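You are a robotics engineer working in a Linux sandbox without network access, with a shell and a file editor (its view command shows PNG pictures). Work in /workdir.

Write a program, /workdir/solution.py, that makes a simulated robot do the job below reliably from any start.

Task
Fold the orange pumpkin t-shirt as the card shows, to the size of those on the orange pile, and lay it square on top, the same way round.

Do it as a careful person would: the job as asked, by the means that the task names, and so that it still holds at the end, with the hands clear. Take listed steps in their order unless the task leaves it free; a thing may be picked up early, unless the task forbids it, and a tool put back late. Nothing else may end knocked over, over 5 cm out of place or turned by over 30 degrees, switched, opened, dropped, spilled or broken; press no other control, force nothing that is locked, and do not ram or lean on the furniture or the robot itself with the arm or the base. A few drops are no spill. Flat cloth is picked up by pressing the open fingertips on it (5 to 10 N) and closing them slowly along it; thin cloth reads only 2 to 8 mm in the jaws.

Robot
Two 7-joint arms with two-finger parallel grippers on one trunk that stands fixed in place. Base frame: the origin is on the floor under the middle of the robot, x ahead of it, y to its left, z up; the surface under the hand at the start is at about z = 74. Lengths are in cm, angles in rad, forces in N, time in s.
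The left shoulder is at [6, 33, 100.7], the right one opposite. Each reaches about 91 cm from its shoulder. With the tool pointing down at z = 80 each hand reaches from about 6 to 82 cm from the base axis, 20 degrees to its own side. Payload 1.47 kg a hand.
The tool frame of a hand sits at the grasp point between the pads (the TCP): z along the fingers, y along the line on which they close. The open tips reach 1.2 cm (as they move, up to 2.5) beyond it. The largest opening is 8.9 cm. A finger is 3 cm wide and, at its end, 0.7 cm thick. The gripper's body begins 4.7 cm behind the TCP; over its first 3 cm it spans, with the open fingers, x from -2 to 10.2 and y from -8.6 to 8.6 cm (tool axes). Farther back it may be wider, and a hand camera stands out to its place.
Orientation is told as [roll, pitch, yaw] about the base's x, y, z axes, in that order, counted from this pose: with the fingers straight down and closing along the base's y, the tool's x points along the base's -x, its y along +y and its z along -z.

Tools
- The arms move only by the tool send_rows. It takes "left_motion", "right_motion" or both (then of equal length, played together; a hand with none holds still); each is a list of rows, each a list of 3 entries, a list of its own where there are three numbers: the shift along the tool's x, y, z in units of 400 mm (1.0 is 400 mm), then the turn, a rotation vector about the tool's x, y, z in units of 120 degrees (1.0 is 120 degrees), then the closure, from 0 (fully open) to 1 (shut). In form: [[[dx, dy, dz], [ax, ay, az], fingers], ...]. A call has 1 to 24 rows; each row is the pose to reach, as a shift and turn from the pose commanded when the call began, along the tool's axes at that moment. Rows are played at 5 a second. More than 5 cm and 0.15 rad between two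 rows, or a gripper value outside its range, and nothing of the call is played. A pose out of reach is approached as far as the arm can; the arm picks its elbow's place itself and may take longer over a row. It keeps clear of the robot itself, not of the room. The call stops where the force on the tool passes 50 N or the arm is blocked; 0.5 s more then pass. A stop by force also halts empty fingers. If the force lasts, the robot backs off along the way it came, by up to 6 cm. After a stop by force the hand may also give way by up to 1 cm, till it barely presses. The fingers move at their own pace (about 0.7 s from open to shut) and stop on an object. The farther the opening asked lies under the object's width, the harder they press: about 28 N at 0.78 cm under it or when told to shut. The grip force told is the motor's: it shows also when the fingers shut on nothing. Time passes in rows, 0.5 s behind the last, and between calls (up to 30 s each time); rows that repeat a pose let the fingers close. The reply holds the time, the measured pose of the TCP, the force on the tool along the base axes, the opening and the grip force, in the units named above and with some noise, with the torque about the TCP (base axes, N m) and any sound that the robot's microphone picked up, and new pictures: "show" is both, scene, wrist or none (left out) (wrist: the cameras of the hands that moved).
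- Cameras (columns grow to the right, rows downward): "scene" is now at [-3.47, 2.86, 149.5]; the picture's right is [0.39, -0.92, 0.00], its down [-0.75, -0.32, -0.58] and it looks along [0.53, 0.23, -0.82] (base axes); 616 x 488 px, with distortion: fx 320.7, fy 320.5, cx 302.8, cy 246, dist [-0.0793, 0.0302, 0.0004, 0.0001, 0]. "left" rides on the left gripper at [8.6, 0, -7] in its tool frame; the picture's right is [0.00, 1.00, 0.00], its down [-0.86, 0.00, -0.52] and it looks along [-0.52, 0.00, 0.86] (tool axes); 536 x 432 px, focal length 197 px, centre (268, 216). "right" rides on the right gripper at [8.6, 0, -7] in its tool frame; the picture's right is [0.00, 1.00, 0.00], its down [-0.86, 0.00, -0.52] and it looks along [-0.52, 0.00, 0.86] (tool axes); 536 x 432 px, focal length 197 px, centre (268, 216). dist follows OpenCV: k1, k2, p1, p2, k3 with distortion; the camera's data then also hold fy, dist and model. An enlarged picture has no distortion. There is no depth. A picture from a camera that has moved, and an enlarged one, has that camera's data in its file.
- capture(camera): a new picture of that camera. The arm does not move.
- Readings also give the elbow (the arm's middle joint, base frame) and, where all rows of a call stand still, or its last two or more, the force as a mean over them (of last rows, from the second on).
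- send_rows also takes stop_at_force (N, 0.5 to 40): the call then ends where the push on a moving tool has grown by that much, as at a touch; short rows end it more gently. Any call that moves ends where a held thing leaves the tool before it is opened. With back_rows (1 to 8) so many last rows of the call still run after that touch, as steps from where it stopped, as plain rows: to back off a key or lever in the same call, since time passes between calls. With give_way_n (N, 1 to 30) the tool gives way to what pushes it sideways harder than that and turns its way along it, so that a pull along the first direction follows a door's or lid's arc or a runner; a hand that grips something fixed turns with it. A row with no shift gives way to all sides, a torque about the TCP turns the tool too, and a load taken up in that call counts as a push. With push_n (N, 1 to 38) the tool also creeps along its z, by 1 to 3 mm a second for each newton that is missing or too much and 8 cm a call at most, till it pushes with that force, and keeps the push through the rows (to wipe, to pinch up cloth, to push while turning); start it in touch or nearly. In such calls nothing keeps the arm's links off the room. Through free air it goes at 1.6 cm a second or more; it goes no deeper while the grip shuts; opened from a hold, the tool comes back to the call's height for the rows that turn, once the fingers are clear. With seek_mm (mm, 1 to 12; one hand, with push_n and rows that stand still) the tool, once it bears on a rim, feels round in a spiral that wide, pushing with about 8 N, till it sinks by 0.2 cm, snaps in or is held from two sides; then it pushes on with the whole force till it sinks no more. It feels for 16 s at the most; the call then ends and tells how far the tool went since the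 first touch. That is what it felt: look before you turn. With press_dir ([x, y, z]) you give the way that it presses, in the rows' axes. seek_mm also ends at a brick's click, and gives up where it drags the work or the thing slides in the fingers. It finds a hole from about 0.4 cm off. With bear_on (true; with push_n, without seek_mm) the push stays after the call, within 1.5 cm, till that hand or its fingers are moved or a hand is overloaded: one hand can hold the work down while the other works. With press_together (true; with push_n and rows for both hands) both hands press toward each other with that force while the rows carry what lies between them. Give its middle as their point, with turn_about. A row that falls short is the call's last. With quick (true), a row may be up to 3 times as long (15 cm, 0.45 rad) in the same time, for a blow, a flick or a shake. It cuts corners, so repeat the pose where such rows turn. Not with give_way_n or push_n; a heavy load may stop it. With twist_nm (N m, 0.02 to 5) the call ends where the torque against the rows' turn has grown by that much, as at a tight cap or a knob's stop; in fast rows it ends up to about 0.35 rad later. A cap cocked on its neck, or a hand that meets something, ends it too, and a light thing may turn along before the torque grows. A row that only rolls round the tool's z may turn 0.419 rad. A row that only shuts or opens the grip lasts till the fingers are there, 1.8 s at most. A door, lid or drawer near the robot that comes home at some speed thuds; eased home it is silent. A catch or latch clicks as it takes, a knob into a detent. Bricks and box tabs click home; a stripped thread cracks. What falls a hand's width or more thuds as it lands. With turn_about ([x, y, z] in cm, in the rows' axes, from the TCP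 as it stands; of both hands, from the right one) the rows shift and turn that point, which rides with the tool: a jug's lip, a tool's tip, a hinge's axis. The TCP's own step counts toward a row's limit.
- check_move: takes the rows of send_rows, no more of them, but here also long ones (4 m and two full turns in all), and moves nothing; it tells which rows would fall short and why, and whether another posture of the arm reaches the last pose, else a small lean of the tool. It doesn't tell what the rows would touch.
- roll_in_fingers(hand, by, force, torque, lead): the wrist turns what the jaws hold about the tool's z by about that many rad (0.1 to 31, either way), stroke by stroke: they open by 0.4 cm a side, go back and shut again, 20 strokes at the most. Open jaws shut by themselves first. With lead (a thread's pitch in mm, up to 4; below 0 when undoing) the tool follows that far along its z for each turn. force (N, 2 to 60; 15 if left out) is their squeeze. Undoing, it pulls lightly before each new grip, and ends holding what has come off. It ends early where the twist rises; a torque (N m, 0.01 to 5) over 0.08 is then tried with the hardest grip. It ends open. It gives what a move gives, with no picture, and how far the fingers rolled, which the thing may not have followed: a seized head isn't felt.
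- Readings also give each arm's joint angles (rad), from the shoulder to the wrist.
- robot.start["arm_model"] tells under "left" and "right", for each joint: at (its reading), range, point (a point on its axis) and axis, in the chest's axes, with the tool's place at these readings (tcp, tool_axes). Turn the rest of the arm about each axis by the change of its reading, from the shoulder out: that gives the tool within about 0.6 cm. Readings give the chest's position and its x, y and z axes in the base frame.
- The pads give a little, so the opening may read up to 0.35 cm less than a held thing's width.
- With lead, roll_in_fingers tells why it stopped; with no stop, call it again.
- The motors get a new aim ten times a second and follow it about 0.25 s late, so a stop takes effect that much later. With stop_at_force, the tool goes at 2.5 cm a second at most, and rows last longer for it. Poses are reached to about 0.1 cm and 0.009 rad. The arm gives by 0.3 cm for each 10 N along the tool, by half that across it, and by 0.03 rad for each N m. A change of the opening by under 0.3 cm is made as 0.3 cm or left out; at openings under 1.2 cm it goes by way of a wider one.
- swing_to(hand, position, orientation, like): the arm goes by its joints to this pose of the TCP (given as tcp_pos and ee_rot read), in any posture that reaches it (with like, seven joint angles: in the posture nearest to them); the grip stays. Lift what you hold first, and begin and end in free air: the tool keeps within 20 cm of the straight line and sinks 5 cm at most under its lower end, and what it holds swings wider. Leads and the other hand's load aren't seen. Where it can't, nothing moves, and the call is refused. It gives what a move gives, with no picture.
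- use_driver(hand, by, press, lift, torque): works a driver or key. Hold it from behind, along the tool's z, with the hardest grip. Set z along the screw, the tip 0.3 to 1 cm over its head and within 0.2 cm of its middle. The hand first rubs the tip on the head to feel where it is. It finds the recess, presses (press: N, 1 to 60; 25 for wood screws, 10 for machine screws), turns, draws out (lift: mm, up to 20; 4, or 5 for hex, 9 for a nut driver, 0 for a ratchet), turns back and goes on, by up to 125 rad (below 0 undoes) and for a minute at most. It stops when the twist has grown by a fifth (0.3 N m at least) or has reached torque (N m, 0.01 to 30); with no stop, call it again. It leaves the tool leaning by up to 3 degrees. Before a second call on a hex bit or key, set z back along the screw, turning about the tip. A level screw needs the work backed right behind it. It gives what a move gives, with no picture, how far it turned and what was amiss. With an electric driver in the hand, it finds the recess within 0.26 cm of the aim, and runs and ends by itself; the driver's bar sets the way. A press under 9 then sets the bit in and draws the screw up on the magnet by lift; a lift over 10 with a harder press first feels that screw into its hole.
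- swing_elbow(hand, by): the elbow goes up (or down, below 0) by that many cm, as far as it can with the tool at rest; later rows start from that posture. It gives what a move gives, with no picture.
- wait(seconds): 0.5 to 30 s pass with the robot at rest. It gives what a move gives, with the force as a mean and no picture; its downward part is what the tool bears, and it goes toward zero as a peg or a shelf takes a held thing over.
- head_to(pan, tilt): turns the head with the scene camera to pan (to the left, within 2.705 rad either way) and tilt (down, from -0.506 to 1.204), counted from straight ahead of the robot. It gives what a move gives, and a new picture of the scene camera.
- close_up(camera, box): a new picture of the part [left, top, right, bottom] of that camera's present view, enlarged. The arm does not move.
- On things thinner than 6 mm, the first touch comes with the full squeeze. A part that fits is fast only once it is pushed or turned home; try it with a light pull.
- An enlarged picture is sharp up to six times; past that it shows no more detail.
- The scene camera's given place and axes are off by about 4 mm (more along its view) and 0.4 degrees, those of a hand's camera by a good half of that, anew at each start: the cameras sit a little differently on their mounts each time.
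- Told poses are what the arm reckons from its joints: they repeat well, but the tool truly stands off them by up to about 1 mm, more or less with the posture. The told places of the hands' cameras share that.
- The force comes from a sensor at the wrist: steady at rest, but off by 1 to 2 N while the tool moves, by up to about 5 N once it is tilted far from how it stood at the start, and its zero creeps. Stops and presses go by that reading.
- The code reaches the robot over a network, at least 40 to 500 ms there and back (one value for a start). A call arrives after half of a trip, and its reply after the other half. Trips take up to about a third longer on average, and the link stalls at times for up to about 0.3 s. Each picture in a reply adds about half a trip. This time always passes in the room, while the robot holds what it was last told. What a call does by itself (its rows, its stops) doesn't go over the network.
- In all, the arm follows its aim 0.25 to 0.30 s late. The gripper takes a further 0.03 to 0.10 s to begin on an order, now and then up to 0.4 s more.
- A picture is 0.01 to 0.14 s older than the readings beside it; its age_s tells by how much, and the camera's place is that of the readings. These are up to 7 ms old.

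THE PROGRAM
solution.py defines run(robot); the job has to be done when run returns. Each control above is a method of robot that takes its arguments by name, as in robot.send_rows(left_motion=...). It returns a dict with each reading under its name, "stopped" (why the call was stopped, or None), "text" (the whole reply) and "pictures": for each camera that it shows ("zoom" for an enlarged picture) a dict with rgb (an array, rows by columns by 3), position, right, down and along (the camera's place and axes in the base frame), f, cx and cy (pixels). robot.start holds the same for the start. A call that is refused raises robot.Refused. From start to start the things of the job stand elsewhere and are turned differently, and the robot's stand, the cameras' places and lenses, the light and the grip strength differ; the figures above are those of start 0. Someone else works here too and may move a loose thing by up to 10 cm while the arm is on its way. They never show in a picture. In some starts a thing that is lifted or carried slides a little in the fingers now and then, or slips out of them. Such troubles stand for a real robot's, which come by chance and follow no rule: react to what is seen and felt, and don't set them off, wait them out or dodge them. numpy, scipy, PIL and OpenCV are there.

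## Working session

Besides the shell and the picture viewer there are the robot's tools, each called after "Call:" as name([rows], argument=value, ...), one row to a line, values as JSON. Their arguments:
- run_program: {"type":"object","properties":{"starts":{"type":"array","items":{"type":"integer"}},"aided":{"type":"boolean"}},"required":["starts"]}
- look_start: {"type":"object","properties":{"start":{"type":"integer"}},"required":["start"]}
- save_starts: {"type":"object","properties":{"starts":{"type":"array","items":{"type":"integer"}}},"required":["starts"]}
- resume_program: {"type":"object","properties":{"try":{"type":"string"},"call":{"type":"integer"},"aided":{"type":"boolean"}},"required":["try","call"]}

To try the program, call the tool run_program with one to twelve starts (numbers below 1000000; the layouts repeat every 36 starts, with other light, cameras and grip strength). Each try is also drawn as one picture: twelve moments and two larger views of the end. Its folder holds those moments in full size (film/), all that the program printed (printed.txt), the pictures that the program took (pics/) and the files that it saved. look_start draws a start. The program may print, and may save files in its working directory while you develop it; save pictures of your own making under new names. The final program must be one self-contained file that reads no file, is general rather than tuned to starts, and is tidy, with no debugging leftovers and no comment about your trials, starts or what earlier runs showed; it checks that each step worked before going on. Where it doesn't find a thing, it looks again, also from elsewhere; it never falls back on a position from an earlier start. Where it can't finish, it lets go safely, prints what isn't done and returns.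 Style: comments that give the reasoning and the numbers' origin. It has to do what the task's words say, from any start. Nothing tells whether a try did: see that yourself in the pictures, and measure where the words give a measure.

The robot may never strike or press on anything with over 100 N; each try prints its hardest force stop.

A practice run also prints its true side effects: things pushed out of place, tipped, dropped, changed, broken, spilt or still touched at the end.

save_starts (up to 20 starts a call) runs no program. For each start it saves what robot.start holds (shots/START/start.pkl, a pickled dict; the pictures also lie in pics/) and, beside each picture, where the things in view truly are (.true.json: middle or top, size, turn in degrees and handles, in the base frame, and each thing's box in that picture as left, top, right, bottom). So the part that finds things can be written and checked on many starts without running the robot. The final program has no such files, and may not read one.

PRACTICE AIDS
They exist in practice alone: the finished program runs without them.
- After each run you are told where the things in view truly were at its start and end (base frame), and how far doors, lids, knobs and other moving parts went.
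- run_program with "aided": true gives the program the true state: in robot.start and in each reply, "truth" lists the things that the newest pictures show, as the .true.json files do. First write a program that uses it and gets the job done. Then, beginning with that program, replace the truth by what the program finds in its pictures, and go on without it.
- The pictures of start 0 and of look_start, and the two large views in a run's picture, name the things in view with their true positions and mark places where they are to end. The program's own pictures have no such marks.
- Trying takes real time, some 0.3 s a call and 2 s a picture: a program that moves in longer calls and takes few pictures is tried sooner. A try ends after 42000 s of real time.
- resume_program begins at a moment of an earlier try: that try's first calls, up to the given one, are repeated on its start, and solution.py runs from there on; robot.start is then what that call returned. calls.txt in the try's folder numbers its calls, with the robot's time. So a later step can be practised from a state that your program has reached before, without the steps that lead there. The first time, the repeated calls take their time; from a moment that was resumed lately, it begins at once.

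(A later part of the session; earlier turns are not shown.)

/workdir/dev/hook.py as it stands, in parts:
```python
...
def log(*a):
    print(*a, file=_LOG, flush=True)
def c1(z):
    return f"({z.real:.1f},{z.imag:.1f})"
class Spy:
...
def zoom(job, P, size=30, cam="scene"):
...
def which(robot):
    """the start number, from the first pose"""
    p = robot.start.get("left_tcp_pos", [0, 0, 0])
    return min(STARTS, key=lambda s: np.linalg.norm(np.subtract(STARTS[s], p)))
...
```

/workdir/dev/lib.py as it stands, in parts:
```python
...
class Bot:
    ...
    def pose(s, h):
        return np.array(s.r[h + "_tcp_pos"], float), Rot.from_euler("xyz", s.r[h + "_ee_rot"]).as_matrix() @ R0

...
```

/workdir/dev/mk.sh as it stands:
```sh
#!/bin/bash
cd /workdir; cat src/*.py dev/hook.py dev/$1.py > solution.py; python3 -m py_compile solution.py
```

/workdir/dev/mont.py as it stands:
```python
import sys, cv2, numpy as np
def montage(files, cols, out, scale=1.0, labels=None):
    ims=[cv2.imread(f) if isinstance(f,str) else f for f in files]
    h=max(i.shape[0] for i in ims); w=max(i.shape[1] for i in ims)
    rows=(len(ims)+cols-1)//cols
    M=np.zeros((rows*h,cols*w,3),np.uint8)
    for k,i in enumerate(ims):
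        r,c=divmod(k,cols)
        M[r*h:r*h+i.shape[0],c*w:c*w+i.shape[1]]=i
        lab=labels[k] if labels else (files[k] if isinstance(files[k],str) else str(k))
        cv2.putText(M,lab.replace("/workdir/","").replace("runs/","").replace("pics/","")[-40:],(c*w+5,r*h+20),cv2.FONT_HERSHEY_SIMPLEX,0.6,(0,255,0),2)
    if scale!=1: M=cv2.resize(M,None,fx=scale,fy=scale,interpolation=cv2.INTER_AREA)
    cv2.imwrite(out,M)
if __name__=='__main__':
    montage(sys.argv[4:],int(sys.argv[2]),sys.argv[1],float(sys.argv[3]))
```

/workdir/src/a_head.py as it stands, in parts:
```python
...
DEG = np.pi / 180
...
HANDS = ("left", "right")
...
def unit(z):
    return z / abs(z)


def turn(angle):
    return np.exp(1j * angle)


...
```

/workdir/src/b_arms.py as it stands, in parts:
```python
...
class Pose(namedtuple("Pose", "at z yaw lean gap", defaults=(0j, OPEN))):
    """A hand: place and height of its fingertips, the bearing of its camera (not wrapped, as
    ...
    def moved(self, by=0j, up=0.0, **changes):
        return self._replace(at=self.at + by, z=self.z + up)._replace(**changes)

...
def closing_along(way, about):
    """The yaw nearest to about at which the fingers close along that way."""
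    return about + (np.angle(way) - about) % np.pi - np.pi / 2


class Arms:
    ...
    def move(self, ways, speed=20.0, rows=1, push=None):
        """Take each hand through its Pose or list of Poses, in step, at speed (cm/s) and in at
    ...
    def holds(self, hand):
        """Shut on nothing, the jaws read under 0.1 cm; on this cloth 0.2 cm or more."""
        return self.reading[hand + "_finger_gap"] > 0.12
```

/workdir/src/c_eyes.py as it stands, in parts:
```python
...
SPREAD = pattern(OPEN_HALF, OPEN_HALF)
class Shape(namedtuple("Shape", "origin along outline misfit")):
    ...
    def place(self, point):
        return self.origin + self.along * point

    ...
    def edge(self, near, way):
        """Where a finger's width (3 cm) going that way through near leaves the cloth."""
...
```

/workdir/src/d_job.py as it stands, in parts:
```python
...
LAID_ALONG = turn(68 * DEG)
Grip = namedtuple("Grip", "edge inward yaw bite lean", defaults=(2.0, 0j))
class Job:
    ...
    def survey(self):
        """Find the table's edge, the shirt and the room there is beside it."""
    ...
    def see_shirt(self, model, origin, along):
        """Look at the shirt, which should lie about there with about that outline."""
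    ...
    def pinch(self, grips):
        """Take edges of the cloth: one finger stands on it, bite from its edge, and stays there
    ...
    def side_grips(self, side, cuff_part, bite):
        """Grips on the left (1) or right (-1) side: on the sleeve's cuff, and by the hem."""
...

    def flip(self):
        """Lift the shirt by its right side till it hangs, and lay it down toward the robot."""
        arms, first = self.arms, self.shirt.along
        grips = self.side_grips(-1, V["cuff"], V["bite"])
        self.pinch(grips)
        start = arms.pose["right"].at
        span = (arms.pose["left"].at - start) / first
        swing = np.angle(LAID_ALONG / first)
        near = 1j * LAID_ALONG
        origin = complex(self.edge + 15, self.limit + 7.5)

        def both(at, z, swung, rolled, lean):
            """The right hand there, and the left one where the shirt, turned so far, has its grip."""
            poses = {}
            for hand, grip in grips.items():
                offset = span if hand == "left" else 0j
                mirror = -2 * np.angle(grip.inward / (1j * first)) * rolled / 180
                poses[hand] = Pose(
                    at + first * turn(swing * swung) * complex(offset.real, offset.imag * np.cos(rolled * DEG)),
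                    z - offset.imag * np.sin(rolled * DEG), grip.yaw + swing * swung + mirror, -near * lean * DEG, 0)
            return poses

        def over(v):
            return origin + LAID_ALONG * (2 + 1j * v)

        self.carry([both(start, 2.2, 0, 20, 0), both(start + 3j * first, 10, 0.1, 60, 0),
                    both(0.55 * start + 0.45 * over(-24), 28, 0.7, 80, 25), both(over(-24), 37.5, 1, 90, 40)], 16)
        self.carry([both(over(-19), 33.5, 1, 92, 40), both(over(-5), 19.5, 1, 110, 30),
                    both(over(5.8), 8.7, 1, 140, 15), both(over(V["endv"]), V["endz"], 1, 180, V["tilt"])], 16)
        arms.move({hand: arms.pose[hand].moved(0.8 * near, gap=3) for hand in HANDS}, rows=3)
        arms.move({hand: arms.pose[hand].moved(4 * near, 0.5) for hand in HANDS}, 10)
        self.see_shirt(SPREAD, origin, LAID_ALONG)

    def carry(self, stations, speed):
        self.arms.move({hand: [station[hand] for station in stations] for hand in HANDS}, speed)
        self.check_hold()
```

```bash
cd /workdir; cat runs/027_start10/log.txt | cut -c1-220; grep -h -A2 "flip/carry" runs/027*/log.txt | cut -c1-120; python3 dev/mont.py /tmp/a.png 3 1 runs/027*/pics/*zoom.png
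```

```text
10 {'cuff': 0.5, 'bite': 2, 'endv': 12, 'endz': 1.5, 'tilt': 0}
1 wait __init__/__init__ t=1.2 w=1
     l [36.7, 44.4, 99.0] F[0.0, 0.0, 0.0] g8.89 q[-1.0, -0.6, 0.5, 2.4, 0.3, 1.2, 2.5]
     r [38.6, 6.8, 108.2] F[-0.1, -0.1, -0.1] g8.89 q[0.8, 0.1, 0.1, 1.6, -0.0, 1.5, -2.3]
2 send_rows survey/look/travel t=6.8 w=4
     l [46.7, 31.7, 120.5] F[0.5, 0.0, -0.3] g8.89 q[-0.3, -0.3, 0.3, 1.7, 0.1, 1.6, 0.3]
     r [35.5, -20.4, 96.7] F[-0.1, -0.1, 0.1] g8.89 q[0.4, -0.5, -0.0, 2.5, -0.0, 1.1, -0.9]
3 send_rows survey/look/travel t=8.3 w=5
     l [48.1, 30.0, 123.3] F[0.1, -0.3, 0.0] g8.89 q[-0.3, -0.3, 0.3, 1.6, 0.1, 1.6, 0.0]
     r [35.0, -24.0, 95.2] F[-0.4, -0.1, 0.1] g8.89 q[0.4, -0.6, -0.1, 2.6, -0.0, 1.1, -0.7]
4 wait survey/look/settle t=9.6 w=6
     l [48.1, 30.0, 123.3] F[0.3, -0.4, -0.1] g8.89 q[-0.3, -0.3, 0.3, 1.6, 0.1, 1.6, 0.0]
     r [35.0, -24.0, 95.2] F[-0.2, -0.1, 0.0] g8.89 q[0.4, -0.6, -0.1, 2.6, -0.0, 1.1, -0.7]
5 capture survey/look/picture t=None w=7
     TRUTH [[[49.6, 37.8, 74.2], 74.9, [[27.4, 50.3, 74.2], [31.0, 20.4, 74.2], [62.4, 16.2, 74.3], [56.8, 61.9, 74.3]], [67.5, 40.0, 74.2]]]
face up True 24.799999999999947 -1.7999999999995282
6 send_rows flip/pinch/press/travel t=14.9 w=10
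     l [58.1, 17.8, 78.0] F[0.1, 0.0, 0.1] g2.93 q[-0.1, 0.5, 0.4, 1.9, -0.3, 0.7, 0.1]
     r [33.5, 21.4, 77.8] F[-0.2, 0.0, 0.0] g2.88 q[0.8, 0.7, 0.3, 1.6, -0.3, 0.9, 1.2]
7 send_rows flip/pinch/press t=16.6 w=29
     l [58.2, 17.7, 76.7] F[-0.9, 0.2, 4.9] g2.93 q[-0.1, 0.6, 0.4, 1.9, -0.3, 0.7, 0.1]
     r [33.4, 21.6, 76.7] F[-0.4, -0.2, 5.7] g2.88 q[0.8, 0.8, 0.3, 1.6, -0.3, 0.8, 1.2]
8 send_rows flip/pinch t=19.1 w=81
     l [58.8, 18.8, 76.7] F[-0.1, -1.5, 5.7] g0.33 q[-0.1, 0.6, 0.4, 1.9, -0.3, 0.7, 0.0]
     r [33.4, 22.8, 76.7] F[0.2, -1.7, 7.2] g0.15 q[0.8, 0.8, 0.3, 1.5, -0.3, 0.9, 1.2]
9 send_rows flip/carry t=24.8 w=211
     l [70.6, 22.1, 119.9] F[0.4, -0.5, -0.2] g0.29 q[-0.1, 0.1, 0.3, 1.5, 0.2, 0.8, 1.2]
     r [61.4, -0.9, 113.0] F[-0.2, 0.2, 0.2] g0.11 q[0.5, 0.3, 0.2, 1.4, -0.8, 1.2, -0.2]
9 send_rows flip/carry t=25.0 w=219
     l [80.7, 19.3, 120.9] F[-1.0, 0.4, 0.0] g0.32 q[-0.2, 0.6, 0.6, 1.0, -0.3, 0.9, 1.5]
     r [70.8, -5.2, 113.0] F[0.3, -0.3, 0.5] g0.32 q[0.4, 0.5, 0.3, 1.1, -0.8, 1.2, -0.4]
10 send_rows flip/carry t=31.1 w=314
     l [41.5, 35.1, 77.6] F[0.2, -0.3, 0.3] g0.32 q[-0.9, 0.0, 0.9, 2.7, -0.1, 0.4, 1.7]
     r [39.0, 7.6, 77.7] F[0.0, 0.1, 0.3] g0.32 q[0.4, 0.5, 0.5, 2.0, -0.4, 0.7, -0.0]
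--
9 send_rows flip/carry t=24.8 w=211
     l [70.6, 22.1, 119.9] F[0.4, -0.5, -0.2] g0.29 q[-0.1, 0.1, 0.3, 1.5, 0.2, 0.8, 1.2]
     r [61.4, -0.9, 113.0] F[-0.2, 0.2, 0.2] g0.11 q[0.5, 0.3, 0.2, 1.4, -0.8, 1.2, -0.2]
--
9 send_rows flip/carry t=22.9 w=282
     l [70.8, 15.4, 121.1] F[-0.3, 0.2, -0.3] g0.32 q[-0.2, 0.2, 0.5, 1.4, -0.1, 0.9, 1.5]
     r [61.1, -8.6, 113.3] F[-0.4, -0.8, -1.0] g0.4 q[0.2, 0.1, 0.4, 1.6, -0.7, 1.1, -0.3]
10 send_rows flip/carry t=27.8 w=422
     l [31.7, 31.2, 80.3] F[0.3, -0.3, 0.1] g0.29 q[-0.4, -0.5, 0.6, 3.0, 0.5, 0.6, 1.5]
     r [29.2, 4.2, 80.3] F[0.0, 0.0, -0.1] g0.36 q[0.4, 0.2, 0.6, 2.4, -0.2, 0.6, -0.0]
--
9 send_rows flip/carry t=22.5 w=284
     l [80.3, 14.3, 120.1] F[0.3, 0.2, -0.1] g0.27 q[-0.0, 0.6, 0.5, 1.0, -0.2, 0.9, 1.5]
     r [71.1, -8.8, 113.2] F[0.3, -0.2, -0.1] g0.36 q[0.4, 0.4, 0.2, 1.2, -0.7, 1.1, -0.5]
10 send_rows flip/carry t=27.6 w=429
     l [40.4, 30.4, 78.9] F[0.3, -0.1, -0.1] g0.27 q[-0.0, -0.1, 0.3, 2.8, 1.7, 0.1, 0.3]
     r [37.6, 4.7, 79.0] F[0.4, -0.2, -0.1] g0.36 q[0.7, 0.4, 0.3, 2.2, -0.9, 0.7, 0.5]
--
9 send_rows flip/carry t=22.2 w=282
     l [75.6, 18.2, 120.4] F[-0.5, -1.0, 0.1] g0.45 q[-0.1, 0.4, 0.3, 1.2, -0.0, 0.9, 1.4]
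     r [66.1, -5.3, 113.2] F[0.3, -0.3, 0.0] g0.38 q[0.4, 0.3, 0.2, 1.4, -0.7, 1.1, -0.4]
10 send_rows flip/carry t=26.8 w=419
     l [37.1, 33.8, 80.2] F[0.3, -0.2, 0.2] g0.32 q[-0.5, -0.2, 0.5, 2.8, 0.2, 0.5, 1.6]
     r [34.3, 7.6, 80.3] F[0.2, 0.0, -0.2] g0.35 q[0.5, 0.4, 0.5, 2.1, -0.3, 0.7, -0.0]
--
9 send_rows flip/carry t=24.4 w=216
     l [76.0, 24.5, 121.0] F[-1.3, 0.5, -0.6] g0.21 q[0.0, 0.4, 0.0, 1.2, 0.2, 1.0, 1.2]
     r [66.1, 0.4, 112.9] F[-1.1, -0.4, -0.2] g0.23 q[0.5, 0.5, 0.3, 1.1, -0.8, 1.3, -0.3]
10 send_rows flip/carry t=29.6 w=312
     l [35.3, 40.9, 79.0] F[-0.8, 0.1, -0.1] g0.21 q[0.2, -0.3, -0.5, 3.0, 0.9, 0.2, 0.5]
     r [32.8, 13.9, 78.8] F[-0.6, -0.3, 0.2] g0.23 q[0.8, 0.5, 0.4, 1.9, -0.9, 0.9, 0.6]
```

View /tmp/a.png

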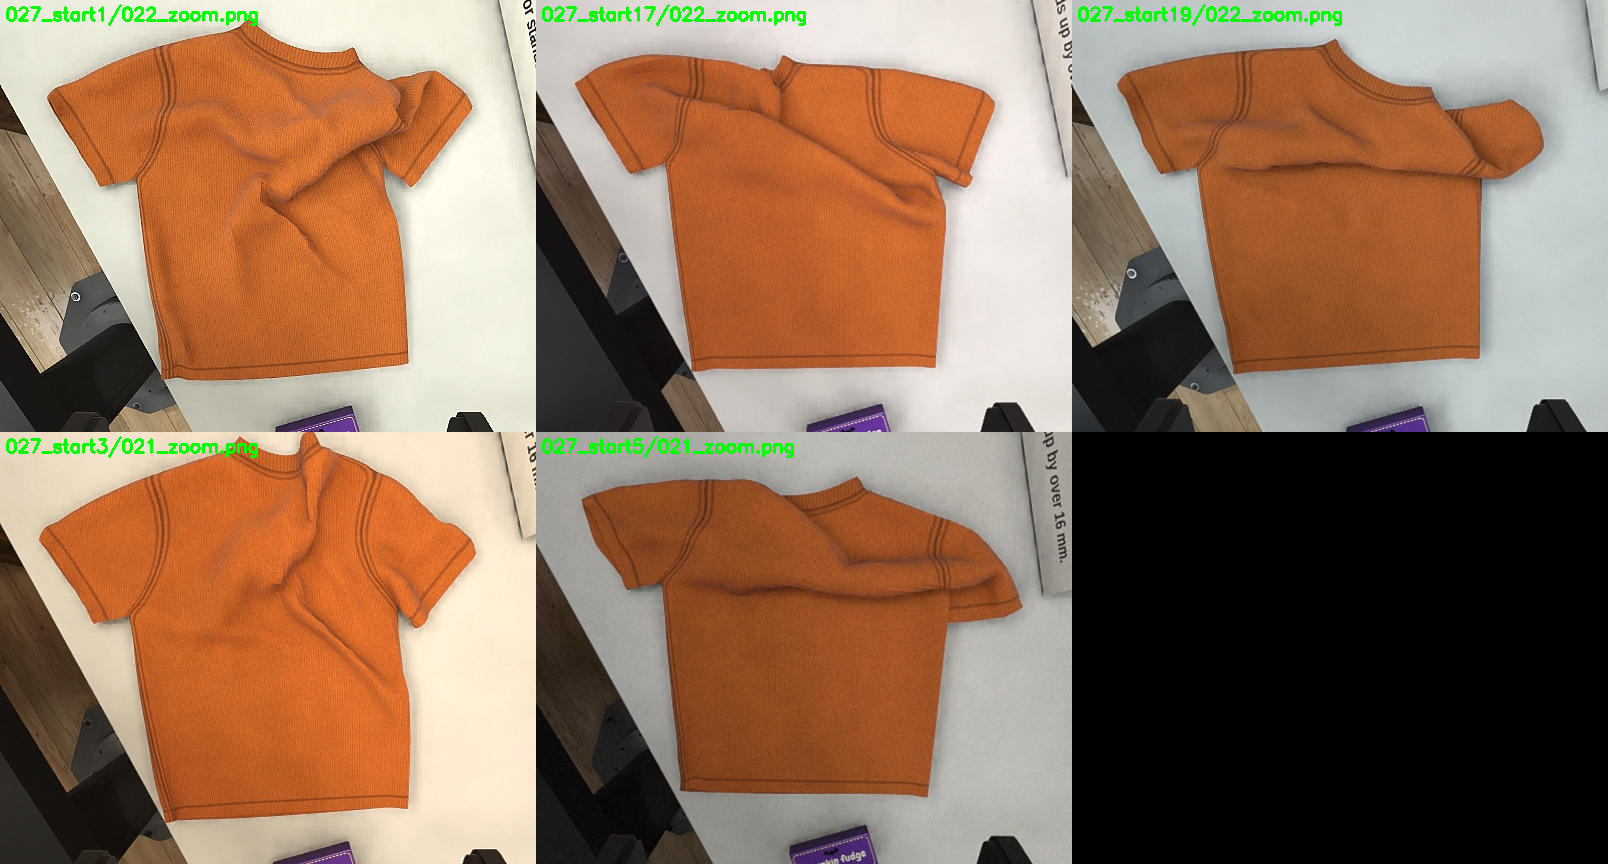

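```bash
cd /workdir; for r in 003 004 005; do echo "== $r"; d=$(ls -d runs/$r*); n=$(grep -n "^def run" $d/solution.py | tail -1 | cut -d: -f1); tail -n +$n $d/solution.py | grep -n "pinch\|eL\|grips" | head -4; done; ls runs/027_start17/film; python3 - <<'EOF'
import sys,glob,cv2
sys.path.insert(0,'dev')
from mont import montage
ims=[];L=[]
for s in (17,19):
    for f in sorted(glob.glob(f'runs/027_start{s}/film/*'))[5:9]:
        ims.append(cv2.imread(f));L.append(f)
print(ims[0].shape)
montage(ims,4,'/tmp/a.png',0.7,L)
EOF
```

```text
== 003
== 004
== 005
8:    eL = o + 28.3 * u - 23.0 * v; eR = o + 2.0 * u - 15.05 * v
9:    b.go(left=(v3(eL, 90), R, 4), right=([36, -8, 90], R, 4), speed=22)
10:    pinch(b, dict(left=(eL, v, R, 3.0, 1.0), right=(eR, v, R, 3.0, 0.6)))
00_0s.png
01_7s.png
02_7s.png
03_13s.png
04_13s.png
05_23s.png
06_23s.png
07_29s.png
08_29s.png
09_35s.png
10_35s.png
11_37s.png
(400, 640, 3)
```

View /tmp/a.png

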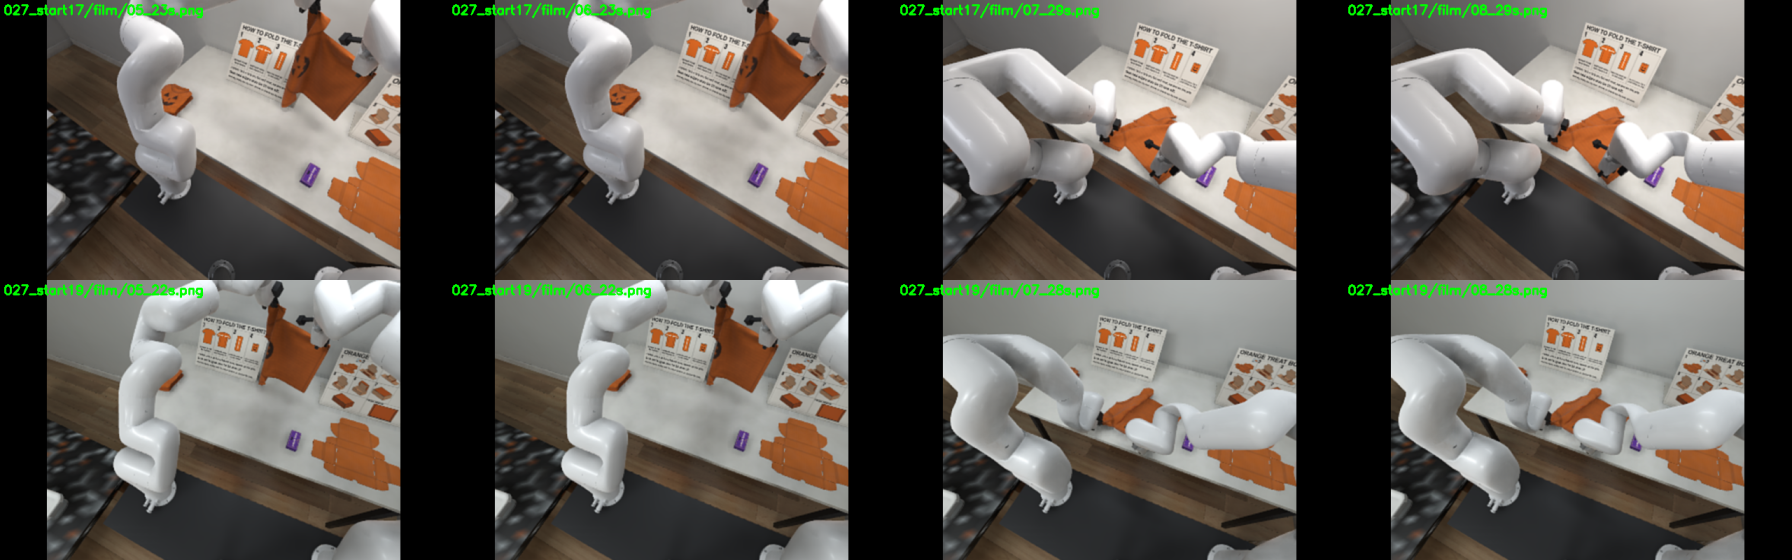

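```bash
cd /workdir
python3 - <<'EOF'
p='src/d_job.py'; s=open(p).read()
old=s[s.index("    def flip(self):"):s.index("    def carry(self")]
new='''    def flip(self):
        """Lift the shirt by its right side till it hangs, and lay it down toward the robot."""
        arms, shirt = self.arms, self.shirt
        grips = self.side_grips(-1, 0.5, V["bite"])
        inward = shirt.along * unit(V["inward"])
        grips["left"] = Grip(shirt.place(shirt.edge(V["at"], -V["inward"])), inward, closing_along(inward, 0), V["bite"])
        self.pinch(grips)
        first, last = shirt.along * turn(-V["tau"] * DEG), LAID_ALONG * turn(V["tau"] * DEG)
        origin = complex(self.edge + 15, self.limit + 7.5)
        start, end = arms.pose["right"].at, origin + LAID_ALONG * (2 + 12j)
        span = (arms.pose["left"].at - start) / first
        drop = ((shirt.place(shirt.outline) - start) / first).imag.max()
        swing = np.angle(last / first)
        near = 1j * last

        def both(at, z, swung, rolled, lean):
            """The right hand there, and the left one where the shirt, turned so far, has its grip."""
            poses = {}
            for hand, grip in grips.items():
                offset = span if hand == "left" else 0j
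                mirror = -2 * np.angle(grip.inward / (1j * first)) * rolled / 180
                poses[hand] = Pose(
                    at + first * turn(swing * swung) * complex(offset.real, offset.imag * np.cos(rolled * DEG)),
                    z - offset.imag * np.sin(rolled * DEG), grip.yaw + swing * swung + mirror, -near * lean * DEG, 0)
            return poses

        top = end - near * (drop - 1)
        self.carry([both(start, 2.2, 0, 20, 0), both(start + 3j * first, 10, 0.1, 60, 0),
                    both(0.55 * start + 0.45 * top, 0.75 * drop, 0.7, 80, 25), both(top, drop + 0.5, 1, 90, 40)], 16)
        self.carry([both(end - near * drop * out, drop * high, 1, rolled, lean) for out, high, rolled, lean in (
            (0.85, 0.9, 92, 40), (0.46, 0.53, 110, 30), (0.17, 0.24, 140, 15), (0, 0.07, 180, 0))], 16)
        away = {hand: -last * np.conj(grip.inward / first) for hand, grip in grips.items()}
        arms.move({hand: arms.pose[hand].moved(0.8 * away[hand], gap=3) for hand in HANDS}, rows=3)
        arms.move({hand: arms.pose[hand].moved(4 * away[hand], 0.5) for hand in HANDS}, 10)
        self.see_shirt(SPREAD, origin, LAID_ALONG)

'''
s=s.replace(old,new); open(p,'w').write(s)
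p='src/b_arms.py'; s=open(p).read()
s=s.replace('''"""Shut on nothing, the jaws read under 0.1 cm; on this cloth 0.2 cm or more."""''','''"""Shut on nothing, the jaws read 0; on this cloth 0.1 cm or more."""''').replace("> 0.12","> 0.04")
open(p,'w').write(s)
EOF
cat > dev/t_flip.py <<'EOF'
V = {}
class Dev(Job):
    def carry(self, st, sp):
        Job.carry(self, st, sp)
        p = self.arms.pose
        if p["left"].z > 20:
            m = (p["left"].at + p["right"].at) / 2
            zoom(self, [m.real, m.imag + 4, 98], 55)
def run(robot):
    s = which(robot)
    robot = Spy(robot)
    V.update({1: dict(at=32.3-19.5j, inward=-.857+.515j, bite=2.5, tau=0), 10: dict(at=33.8-17j, inward=-.857+.515j, bite=2.5, tau=0),
              17: dict(at=30-23.5j, inward=1j, bite=3, tau=10), 5: dict(at=31.4-21.2j, inward=-.7+.7j, bite=2.5, tau=8),
              19: dict(at=27.8-22.5j, inward=.515+.857j, bite=2.5, tau=18), 3: dict(at=28.3-23j, inward=1j, bite=3, tau=12)}[s])
    log(s, V)
    job = Dev(robot)
    log("face up", job.survey(), job.edge, job.limit)
    try: job.flip()
    except Failed as e: print(e); return
    log(c1(job.shirt.origin), np.angle(job.shirt.along) / DEG, job.shirt.misfit)
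    m = job.shirt.place(20); zoom(job, [m.real, m.imag, 74], 46, "left")
EOF
dev/mk.sh t_flip
```

```text
(no output)
```

Call:
run_program(starts=[1,3,5,10,17,19], aided=true)

```text
start 1: the program ran to its end; ended at 40 s after 18 calls; force stops 0; side effects: none; picture: runs/028_start1/film.png
truly, at the start (base frame, cm): orange pumpkin t-shirt middle [60.7, 35.1, 74.2], its own corners (two of the hem, then the upper outer ends) [[39.4, 49.0, 74.2], [41.1, 18.9, 74.2], [72.0, 12.7, 74.3], [69.5, 58.7, 74.3]], the middle of its top edge [78.7, 36.1, 74.2], 100% lying open; fudge bar middle [49.5, -7.5, 75.1], turned -4.0 degrees; orange treat box left inner wall middle [50.0, -19.2, 74.1], turned to 0.0 degrees (shut 90.0, open 0.0); folded pumpkin t-shirt middle [51.5, 70.1, 77.0], turned -90.0 degrees; orange treat box left wall top middle [50.0, -21.9, 74.1], turned to 0.0 degrees (shut 90.0, open 0.0); folded pumpkin t-shirt middle [51.0, 69.3, 75.0], turned -93.0 degrees; orange treat box left outer wall middle [50.0, -24.7, 74.1], turned to -0.0 degrees (shut 90.0, open 0.0); orange treat box left front ear middle [42.4, -25.3, 74.1], turned to -0.0 degrees (shut 90.0, open 0.0); orange treat box left back ear middle [57.6, -25.3, 74.1], turned to 0.0 degrees (shut 90.0, open 0.0)
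truly, at the end (base frame, cm): orange pumpkin t-shirt middle [55.6, 21.0, 74.4], its own corners (two of the hem, then the upper outer ends) [[62.5, -2.3, 74.2], [36.4, 6.3, 75.0], [38.6, 35.1, 75.5], [77.3, 22.8, 74.1]], the middle of its top edge [60.5, 37.6, 74.2], 98% lying open; orange treat box left front ear middle [42.4, -25.3, 74.1], turned to -0.0 degrees (shut 90.0, open 0.0); orange treat box front wall middle [42.3, -36.0, 74.1], turned to 0.0 degrees (shut 90.0, open 0.0); orange treat box left outer wall middle [50.0, -24.7, 74.1], turned to -0.0 degrees (shut 90.0, open 0.0); orange treat box left wall top middle [50.0, -21.9, 74.1], turned to 0.0 degrees (shut 90.0, open 0.0); orange treat box left inner wall middle [50.0, -19.2, 74.1], turned to 0.0 degrees (shut 90.0, open 0.0); orange treat box middle [50.0, -36.0, 74.1], turned -90.0 degrees; fudge bar middle [49.5, -7.5, 75.1], turned -4.0 degrees; orange treat box left back ear middle [57.6, -25.3, 74.1], turned to 0.0 degrees (shut 90.0, open 0.0); orange treat box right front ear middle [42.4, -46.8, 74.1], turned to -0.0 degrees (shut 90.0, open 0.0); orange treat box back wall middle [57.7, -36.0, 74.1], turned to -0.0 degrees (shut 90.0, open 0.0); orange treat box right outer wall middle [50.0, -47.3, 74.1], turned to -0.0 degrees (shut 90.0, open 0.0); orange treat box right wall top middle [50.0, -50.1, 74.1], turned to 0.0 degrees (shut 90.0, open 0.0); orange treat box left lid wing middle [65.4, -26.6, 74.1], turned to 0.0 degrees (shut 90.0, open 0.0); orange treat box right back ear middle [57.6, -46.8, 74.1], turned to 0.0 degrees (shut 90.0, open 0.0); orange treat box right inner wall middle [50.0, -52.8, 74.1], turned to 0.0 degrees (shut 90.0, open 0.0)
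truly, parts that move: orange treat box left inner wall turns from 90 (shut) to 0 (open) degrees: 0 at the start, 0 to 0 on the way, 0 at the end; orange treat box left wall top turns from 90 (shut) to 0 (open) degrees: 0 at the start, 0 to 0 on the way, 0 at the end; orange treat box left outer wall turns from 90 (shut) to 0 (open) degrees: -0 at the start, -0 to -0 on the way, -0 at the end; orange treat box left front ear turns from 90 (shut) to 0 (open) degrees: -0 at the start, -0 to -0 on the way, -0 at the end; orange treat box left back ear turns from 90 (shut) to 0 (open) degrees: 0 at the start, 0 to 0 on the way, 0 at the end; orange treat box front wall turns from 90 (shut) to 0 (open) degrees: 0 at the start, 0 to 0 on the way, 0 at the end; orange treat box back wall turns from 90 (shut) to 0 (open) degrees: -0 at the start, -0 to -0 on the way, -0 at the end; orange treat box right front ear turns from 90 (shut) to 0 (open) degrees: -0 at the start, -0 to -0 on the way, -0 at the end

start 3: the program ran to its end; ended at 37 s after 18 calls; force stops 0; side effects: none; picture: runs/028_start3/film.png
truly, at the start (base frame, cm): orange pumpkin t-shirt middle [53.9, 34.5, 74.2], its own corners (two of the hem, then the upper outer ends) [[31.7, 47.0, 74.2], [35.3, 17.1, 74.2], [66.6, 12.8, 74.3], [61.2, 58.5, 74.3]], the middle of its top edge [71.8, 36.6, 74.2], 100% lying open; fudge bar middle [44.5, -7.5, 75.1], turned -4.0 degrees; folded pumpkin t-shirt middle [46.4, 70.5, 77.0], turned -74.0 degrees; orange treat box left inner wall middle [45.0, -19.2, 74.1], turned to 0.0 degrees (shut 90.0, open 0.0); folded pumpkin t-shirt middle [46.0, 70.0, 75.0], turned -76.0 degrees; orange treat box left wall top middle [45.0, -21.9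, 74.1], turned to 0.0 degrees (shut 90.0, open 0.0); orange treat box left outer wall middle [45.0, -24.7, 74.1], turned to -0.0 degrees (shut 90.0, open 0.0); orange treat box left back ear middle [52.6, -25.2, 74.1], turned to 0.0 degrees (shut 90.0, open 0.0); orange treat box left front ear middle [37.4, -25.2, 74.1], turned to -0.0 degrees (shut 90.0, open 0.0)
truly, at the end (base frame, cm): orange pumpkin t-shirt middle [50.5, 19.0, 74.3], its own corners (two of the hem, then the upper outer ends) [[56.1, -4.9, 74.2], [30.8, 6.0, 75.6], [34.1, 36.6, 75.0], [75.2, 19.0, 74.2]], the middle of its top edge [57.4, 35.3, 74.2], 100% lying open; orange treat box left front ear middle [37.4, -25.2, 74.1], turned to -0.0 degrees (shut 90.0, open 0.0); orange treat box left outer wall middle [45.0, -24.7, 74.1], turned to -0.0 degrees (shut 90.0, open 0.0); orange treat box left wall top middle [45.0, -21.9, 74.1], turned to 0.0 degrees (shut 90.0, open 0.0); orange treat box left inner wall middle [45.0, -19.2, 74.1], turned to 0.0 degrees (shut 90.0, open 0.0); orange treat box front wall middle [37.3, -36.0, 74.1], turned to 0.0 degrees (shut 90.0, open 0.0); orange treat box middle [45.0, -36.0, 74.1], turned -90.0 degrees; orange treat box left back ear middle [52.6, -25.2, 74.1], turned to 0.0 degrees (shut 90.0, open 0.0); fudge bar middle [44.5, -7.5, 75.1], turned -4.0 degrees; orange treat box back wall middle [52.7, -36.0, 74.1], turned to -0.0 degrees (shut 90.0, open 0.0); orange treat box right front ear middle [37.4, -46.8, 74.1], turned to -0.0 degrees (shut 90.0, open 0.0); orange treat box right outer wall middle [45.0, -47.3, 74.1], turned to -0.0 degrees (shut 90.0, open 0.0); orange treat box left lid wing middle [60.4, -26.5, 74.1], turned to 0.0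 degrees (shut 90.0, open 0.0); orange treat box right wall top middle [45.0, -50.1, 74.1], turned to 0.0 degrees (shut 90.0, open 0.0); orange treat box lid middle [60.2, -36.0, 74.1], turned to -0.0 degrees (shut 90.0, open 0.0); orange treat box right back ear middle [52.6, -46.8, 74.1], turned to 0.0 degrees (shut 90.0, open 0.0)
truly, parts that move: orange treat box left inner wall turns from 90 (shut) to 0 (open) degrees: 0 at the start, 0 to 0 on the way, 0 at the end; orange treat box left wall top turns from 90 (shut) to 0 (open) degrees: 0 at the start, 0 to 0 on the way, 0 at the end; orange treat box left outer wall turns from 90 (shut) to 0 (open) degrees: -0 at the start, -0 to -0 on the way, -0 at the end; orange treat box left back ear turns from 90 (shut) to 0 (open) degrees: 0 at the start, 0 to 0 on the way, 0 at the end; orange treat box left front ear turns from 90 (shut) to 0 (open) degrees: -0 at the start, -0 to -0 on the way, -0 at the end; orange treat box front wall turns from 90 (shut) to 0 (open) degrees: 0 at the start, 0 to 0 on the way, 0 at the end; orange treat box back wall turns from 90 (shut) to 0 (open) degrees: -0 at the start, -0 to -0 on the way, -0 at the end; orange treat box left lid wing turns from 90 (shut) to 0 (open) degrees: 0 at the start, 0 to 0 on the way, 0 at the end

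start 5: the program ran to its end; ended at 35 s after 17 calls; force stops 0; side effects: none; picture: runs/028_start5/film.png
truly, at the start (base frame, cm): orange pumpkin t-shirt middle [54.1, 39.8, 74.2], its own corners (two of the hem, then the upper outer ends) [[33.0, 54.0, 74.2], [34.2, 23.9, 74.2], [65.1, 17.2, 74.3], [63.2, 63.2, 74.3]], the middle of its top edge [72.1, 40.6, 74.2], 100% lying open; fudge bar middle [44.5, -2.5, 75.1], turned -4.0 degrees; orange treat box left inner wall middle [45.0, -14.2, 74.1], turned to 0.0 degrees (shut 90.0, open 0.0); orange treat box left wall top middle [45.0, -16.9, 74.1], turned to 0.0 degrees (shut 90.0, open 0.0); orange treat box left outer wall middle [45.0, -19.7, 74.1], turned to -0.0 degrees (shut 90.0, open 0.0); orange treat box left back ear middle [52.6, -20.3, 74.1], turned to 0.0 degrees (shut 90.0, open 0.0); orange treat box left front ear middle [37.4, -20.3, 74.1], turned to -0.0 degrees (shut 90.0, open 0.0); orange treat box left lid wing middle [60.4, -21.6, 74.1], turned to 0.0 degrees (shut 90.0, open 0.0); folded pumpkin t-shirt middle [49.9, 76.4, 77.0], turned -88.0 degrees; folded pumpkin t-shirt middle [49.4, 75.7, 75.0], turned -90.0 degrees
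truly, at the end (base frame, cm): orange pumpkin t-shirt middle [51.2, 25.1, 74.3], its own corners (two of the hem, then the upper outer ends) [[57.0, 0.8, 74.2], [31.0, 11.9, 75.2], [34.7, 41.1, 74.8], [70.2, 26.4, 74.1]], the middle of its top edge [58.0, 41.5, 74.2], 100% lying open; orange treat box left front ear middle [37.4, -20.3, 74.1], turned to -0.0 degrees (shut 90.0, open 0.0); orange treat box front wall middle [37.3, -31.0, 74.1], turned to 0.0 degrees (shut 90.0, open 0.0); orange treat box left outer wall middle [45.0, -19.7, 74.1], turned to -0.0 degrees (shut 90.0, open 0.0); orange treat box middle [45.0, -31.0, 74.1], turned -90.0 degrees; orange treat box left wall top middle [45.0, -16.9, 74.1], turned to 0.0 degrees (shut 90.0, open 0.0); orange treat box left inner wall middle [45.0, -14.2, 74.1], turned to 0.0 degrees (shut 90.0, open 0.0); orange treat box right front ear middle [37.4, -41.8, 74.1], turned to -0.0 degrees (shut 90.0, open 0.0); orange treat box left back ear middle [52.6, -20.3, 74.1], turned to 0.0 degrees (shut 90.0, open 0.0); orange treat box back wall middle [52.7, -31.0, 74.1], turned to -0.0 degrees (shut 90.0, open 0.0); orange treat box right outer wall middle [45.0, -42.3, 74.1], turned to -0.0 degrees (shut 90.0, open 0.0); fudge bar middle [44.5, -2.5, 75.1], turned -4.0 degrees; orange treat box right wall top middle [45.0, -45.1, 74.1], turned to 0.0 degrees (shut 90.0, open 0.0); orange treat box right back ear middle [52.6, -41.8, 74.1], turned to 0.0 degrees (shut 90.0, open 0.0); orange treat box left lid wing middle [60.4, -21.6, 74.1], turned to 0.0 degrees (shut 90.0, open 0.0); orange treat box right inner wall middle [45.0, -47.8, 74.1], turned to 0.0 degrees (shut 90.0, open 0.0)
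truly, parts that move: orange treat box left inner wall turns from 90 (shut) to 0 (open) degrees: 0 at the start, 0 to 0 on the way, 0 at the end; orange treat box left wall top turns from 90 (shut) to 0 (open) degrees: 0 at the start, 0 to 0 on the way, 0 at the end; orange treat box left outer wall turns from 90 (shut) to 0 (open) degrees: -0 at the start, -0 to -0 on the way, -0 at the end; orange treat box left back ear turns from 90 (shut) to 0 (open) degrees: 0 at the start, 0 to 0 on the way, 0 at the end; orange treat box left front ear turns from 90 (shut) to 0 (open) degrees: -0 at the start, -0 to -0 on the way, -0 at the end; orange treat box left lid wing turns from 90 (shut) to 0 (open) degrees: 0 at the start, 0 to 0 on the way, 0 at the end; orange treat box front wall turns from 90 (shut) to 0 (open) degrees: 0 at the start, 0 to 0 on the way, 0 at the end; orange treat box back wall turns from 90 (shut) to 0 (open) degrees: -0 at the start, -0 to -0 on the way, -0 at the end

start 10: the program ran to its end; ended at 42 s after 18 calls; force stops 0; side effects: none; picture: runs/028_start10/film.png
truly, at the start (base frame, cm): orange pumpkin t-shirt middle [49.6, 37.8, 74.2], its own corners (two of the hem, then the upper outer ends) [[27.4, 50.3, 74.2], [31.0, 20.4, 74.2], [62.4, 16.2, 74.3], [56.8, 61.9, 74.3]], the middle of its top edge [67.5, 40.0, 74.2], 100% lying open; fudge bar middle [39.5, -2.5, 75.1], turned -4.0 degrees; folded pumpkin t-shirt middle [42.5, 75.5, 77.0], turned -100.0 degrees; folded pumpkin t-shirt middle [41.7, 74.9, 75.0], turned -103.0 degrees; orange treat box left inner wall middle [40.0, -14.2, 74.1], turned to 0.0 degrees (shut 90.0, open 0.0); orange treat box left wall top middle [40.0, -16.9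, 74.1], turned to 0.0 degrees (shut 90.0, open 0.0); orange treat box left outer wall middle [40.0, -19.7, 74.1], turned to -0.0 degrees (shut 90.0, open 0.0); orange treat box left front ear middle [32.4, -20.3, 74.1], turned to -0.0 degrees (shut 90.0, open 0.0); orange treat box left back ear middle [47.6, -20.3, 74.1], turned to 0.0 degrees (shut 90.0, open 0.0)
truly, at the end (base frame, cm): orange pumpkin t-shirt middle [45.5, 25.5, 74.3], its own corners (two of the hem, then the upper outer ends) [[51.8, 2.0, 74.2], [26.0, 11.1, 75.2], [28.5, 40.4, 75.2], [69.2, 27.3, 74.2]], the middle of its top edge [51.2, 42.2, 74.2], 99% lying open; orange treat box left front ear middle [32.4, -20.3, 74.1], turned to -0.0 degrees (shut 90.0, open 0.0); orange treat box left outer wall middle [40.0, -19.7, 74.1], turned to -0.0 degrees (shut 90.0, open 0.0); orange treat box front wall middle [32.3, -31.0, 74.1], turned to 0.0 degrees (shut 90.0, open 0.0); orange treat box middle [40.0, -31.0, 74.1], turned -90.0 degrees; orange treat box left wall top middle [40.0, -16.9, 74.1], turned to 0.0 degrees (shut 90.0, open 0.0); orange treat box left inner wall middle [40.0, -14.2, 74.1], turned to 0.0 degrees (shut 90.0, open 0.0); orange treat box left back ear middle [47.6, -20.3, 74.1], turned to 0.0 degrees (shut 90.0, open 0.0); orange treat box back wall middle [47.7, -31.0, 74.1], turned to -0.0 degrees (shut 90.0, open 0.0); orange treat box right front ear middle [32.4, -41.8, 74.1], turned to -0.0 degrees (shut 90.0, open 0.0); orange treat box right outer wall middle [40.0, -42.3, 74.1], turned to -0.0 degrees (shut 90.0, open 0.0); orange treat box left lid wing middle [55.4, -21.6, 74.1], turned to 0.0 degrees (shut 90.0, open 0.0); fudge bar middle [39.5, -2.5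, 75.1], turned -4.0 degrees; orange treat box lid middle [55.2, -31.0, 74.1], turned to -0.0 degrees (shut 90.0, open 0.0); orange treat box right wall top middle [40.0, -45.1, 74.1], turned to 0.0 degrees (shut 90.0, open 0.0); orange treat box right back ear middle [47.6, -41.8, 74.1], turned to 0.0 degrees (shut 90.0, open 0.0)
truly, parts that move: orange treat box left inner wall turns from 90 (shut) to 0 (open) degrees: 0 at the start, 0 to 0 on the way, 0 at the end; orange treat box left wall top turns from 90 (shut) to 0 (open) degrees: 0 at the start, 0 to 0 on the way, 0 at the end; orange treat box left outer wall turns from 90 (shut) to 0 (open) degrees: -0 at the start, -0 to -0 on the way, -0 at the end; orange treat box left front ear turns from 90 (shut) to 0 (open) degrees: -0 at the start, -0 to -0 on the way, -0 at the end; orange treat box left back ear turns from 90 (shut) to 0 (open) degrees: 0 at the start, 0 to 0 on the way, 0 at the end; orange treat box front wall turns from 90 (shut) to 0 (open) degrees: 0 at the start, 0 to 0 on the way, 0 at the end; orange treat box back wall turns from 90 (shut) to 0 (open) degrees: -0 at the start, -0 to -0 on the way, -0 at the end; orange treat box left lid wing turns from 90 (shut) to 0 (open) degrees: 0 at the start, 0 to 0 on the way, 0 at the end

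start 17: the program ran to its end; ended at 40 s after 19 calls; force stops 0; side effects: none; picture: runs/028_start17/film.png
truly, at the start (base frame, cm): orange pumpkin t-shirt middle [47.2, 30.2, 74.2], its own corners (two of the hem, then the upper outer ends) [[26.1, 44.4, 74.2], [27.3, 14.4, 74.2], [58.2, 7.6, 74.3], [56.4, 53.6, 74.3]], the middle of its top edge [65.2, 30.9, 74.2], 100% lying open; folded pumpkin t-shirt middle [40.9, 64.5, 77.0], turned -85.0 degrees; folded pumpkin t-shirt middle [40.4, 63.9, 75.0], turned -88.0 degrees; fudge bar middle [39.5, -12.5, 75.1], turned -4.0 degrees; orange treat box left inner wall middle [40.0, -24.2, 74.1], turned to 0.0 degrees (shut 90.0, open 0.0); orange treat box left wall top middle [40.0, -26.9, 74.1], turned to 0.0 degrees (shut 90.0, open 0.0)
truly, at the end (base frame, cm): orange pumpkin t-shirt middle [45.1, 16.6, 74.3], its own corners (two of the hem, then the upper outer ends) [[51.4, -7.1, 74.2], [25.8, 2.9, 75.4], [28.8, 32.2, 76.0], [67.8, 16.6, 74.1]], the middle of its top edge [51.5, 33.2, 74.2], 100% lying open; orange treat box left inner wall middle [40.0, -24.2, 74.1], turned to 0.0 degrees (shut 90.0, open 0.0); orange treat box left wall top middle [40.0, -26.9, 74.1], turned to 0.0 degrees (shut 90.0, open 0.0); orange treat box left front ear middle [32.4, -30.3, 74.1], turned to -0.0 degrees (shut 90.0, open 0.0); orange treat box left outer wall middle [40.0, -29.7, 74.1], turned to -0.0 degrees (shut 90.0, open 0.0); fudge bar middle [39.5, -12.5, 75.1], turned -4.0 degrees; orange treat box left back ear middle [47.6, -30.3, 74.1], turned to 0.0 degrees (shut 90.0, open 0.0); orange treat box front wall middle [32.3, -41.0, 74.1], turned to 0.0 degrees (shut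 90.0, open 0.0); orange treat box middle [40.0, -41.0, 74.1], turned -90.0 degrees; orange treat box back wall middle [47.7, -41.0, 74.1], turned to -0.0 degrees (shut 90.0, open 0.0); orange treat box left lid wing middle [55.4, -31.6, 74.1], turned to 0.0 degrees (shut 90.0, open 0.0); orange treat box lid middle [55.2, -41.0, 74.1], turned to -0.0 degrees (shut 90.0, open 0.0); orange treat box right front ear middle [32.4, -51.8, 74.1], turned to -0.0 degrees (shut 90.0, open 0.0); orange treat box right outer wall middle [40.0, -52.3, 74.1], turned to -0.0 degrees (shut 90.0, open 0.0); orange treat box right back ear middle [47.6, -51.8, 74.1], turned to 0.0 degrees (shut 90.0, open 0.0); orange treat box tuck flap middle [62.4, -41.0, 74.1], turned to -0.0 degrees (shut 90.0, open 0.0)
truly, parts that move: orange treat box left inner wall turns from 90 (shut) to 0 (open) degrees: 0 at the start, 0 to 0 on the way, 0 at the end; orange treat box left wall top turns from 90 (shut) to 0 (open) degrees: 0 at the start, 0 to 0 on the way, 0 at the end; orange treat box left outer wall turns from 90 (shut) to 0 (open) degrees: -0 at the start, -0 to -0 on the way, -0 at the end; orange treat box left front ear turns from 90 (shut) to 0 (open) degrees: -0 at the start, -0 to -0 on the way, -0 at the end; orange treat box left back ear turns from 90 (shut) to 0 (open) degrees: 0 at the start, 0 to 0 on the way, 0 at the end; orange treat box front wall turns from 90 (shut) to 0 (open) degrees: 0 at the start, 0 to 0 on the way, 0 at the end; orange treat box left lid wing turns from 90 (shut) to 0 (open) degrees: 0 at the start, 0 to 0 on the way, 0 at the end; orange treat box back wall turns from 90 (shut) to 0 (open) degrees: -0 at the start, -0 to -0 on the way, -0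 at the end

start 19: the program ran to its end; ended at 34 s after 17 calls; force stops 0; side effects: none; picture: runs/028_start19/film.png
truly, at the start (base frame, cm): orange pumpkin t-shirt middle [58.0, 26.2, 74.2], its own corners (two of the hem, then the upper outer ends) [[36.8, 40.3, 74.2], [38.2, 10.2, 74.2], [69.1, 3.7, 74.3], [67.0, 49.7, 74.3]], the middle of its top edge [76.0, 27.1, 74.2], 100% lying open; fudge bar middle [49.5, -12.5, 75.1], turned -4.0 degrees; folded pumpkin t-shirt middle [64.1, 68.0, 77.0], turned -87.0 degrees; folded pumpkin t-shirt middle [63.6, 67.3, 75.0], turned -90.0 degrees
truly, at the end (base frame, cm): orange pumpkin t-shirt middle [55.7, 16.5, 74.3], its own corners (two of the hem, then the upper outer ends) [[63.1, -6.7, 74.3], [36.0, 2.2, 75.2], [37.6, 33.0, 74.6], [79.9, 17.6, 74.1]], the middle of its top edge [61.6, 33.1, 74.2], 100% lying open; orange treat box left front ear middle [42.4, -30.2, 74.1], turned to -0.0 degrees (shut 90.0, open 0.0); orange treat box left inner wall middle [50.0, -24.2, 74.1], turned to 0.0 degrees (shut 90.0, open 0.0); orange treat box left wall top middle [50.0, -26.9, 74.1], turned to 0.0 degrees (shut 90.0, open 0.0); orange treat box left outer wall middle [50.0, -29.7, 74.1], turned to -0.0 degrees (shut 90.0, open 0.0); fudge bar middle [49.5, -12.5, 75.1], turned -4.0 degrees; orange treat box front wall middle [42.3, -41.0, 74.1], turned to 0.0 degrees (shut 90.0, open 0.0); orange treat box middle [50.0, -41.0, 74.1], turned -90.0 degrees; orange treat box left back ear middle [57.6, -30.2, 74.1], turned to 0.0 degrees (shut 90.0, open 0.0); orange treat box back wall middle [57.7, -41.0, 74.1], turned to -0.0 degrees (shut 90.0, open 0.0); orange treat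 box right front ear middle [42.4, -51.8, 74.1], turned to -0.0 degrees (shut 90.0, open 0.0); orange treat box left lid wing middle [65.4, -31.5, 74.1], turned to 0.0 degrees (shut 90.0, open 0.0); orange treat box right outer wall middle [50.0, -52.3, 74.1], turned to -0.0 degrees (shut 90.0, open 0.0); orange treat box right wall top middle [50.0, -55.1, 74.1], turned to 0.0 degrees (shut 90.0, open 0.0); orange treat box lid middle [65.2, -41.0, 74.1], turned to -0.0 degrees (shut 90.0, open 0.0); orange treat box right back ear middle [57.6, -51.8, 74.1], turned to 0.0 degrees (shut 90.0, open 0.0)
truly, parts that move: orange treat box left front ear turns from 90 (shut) to 0 (open) degrees: -0 at the start, -0 to -0 on the way, -0 at the end; orange treat box left inner wall turns from 90 (shut) to 0 (open) degrees: 0 at the start, 0 to 0 on the way, 0 at the end; orange treat box left wall top turns from 90 (shut) to 0 (open) degrees: 0 at the start, 0 to 0 on the way, 0 at the end; orange treat box left outer wall turns from 90 (shut) to 0 (open) degrees: -0 at the start, -0 to -0 on the way, -0 at the end; orange treat box front wall turns from 90 (shut) to 0 (open) degrees: 0 at the start, 0 to 0 on the way, 0 at the end; orange treat box left back ear turns from 90 (shut) to 0 (open) degrees: 0 at the start, 0 to 0 on the way, 0 at the end; orange treat box back wall turns from 90 (shut) to 0 (open) degrees: -0 at the start, -0 to -0 on the way, -0 at the end; orange treat box left lid wing turns from 90 (shut) to 0 (open) degrees: 0 at the start, 0 to 0 on the way, 0 at the end
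```

```bash
cd /workdir; python3 dev/mont.py /tmp/a.png 4 0.85 runs/028*/pics/*zoom.png
```

```text
(no output)
```

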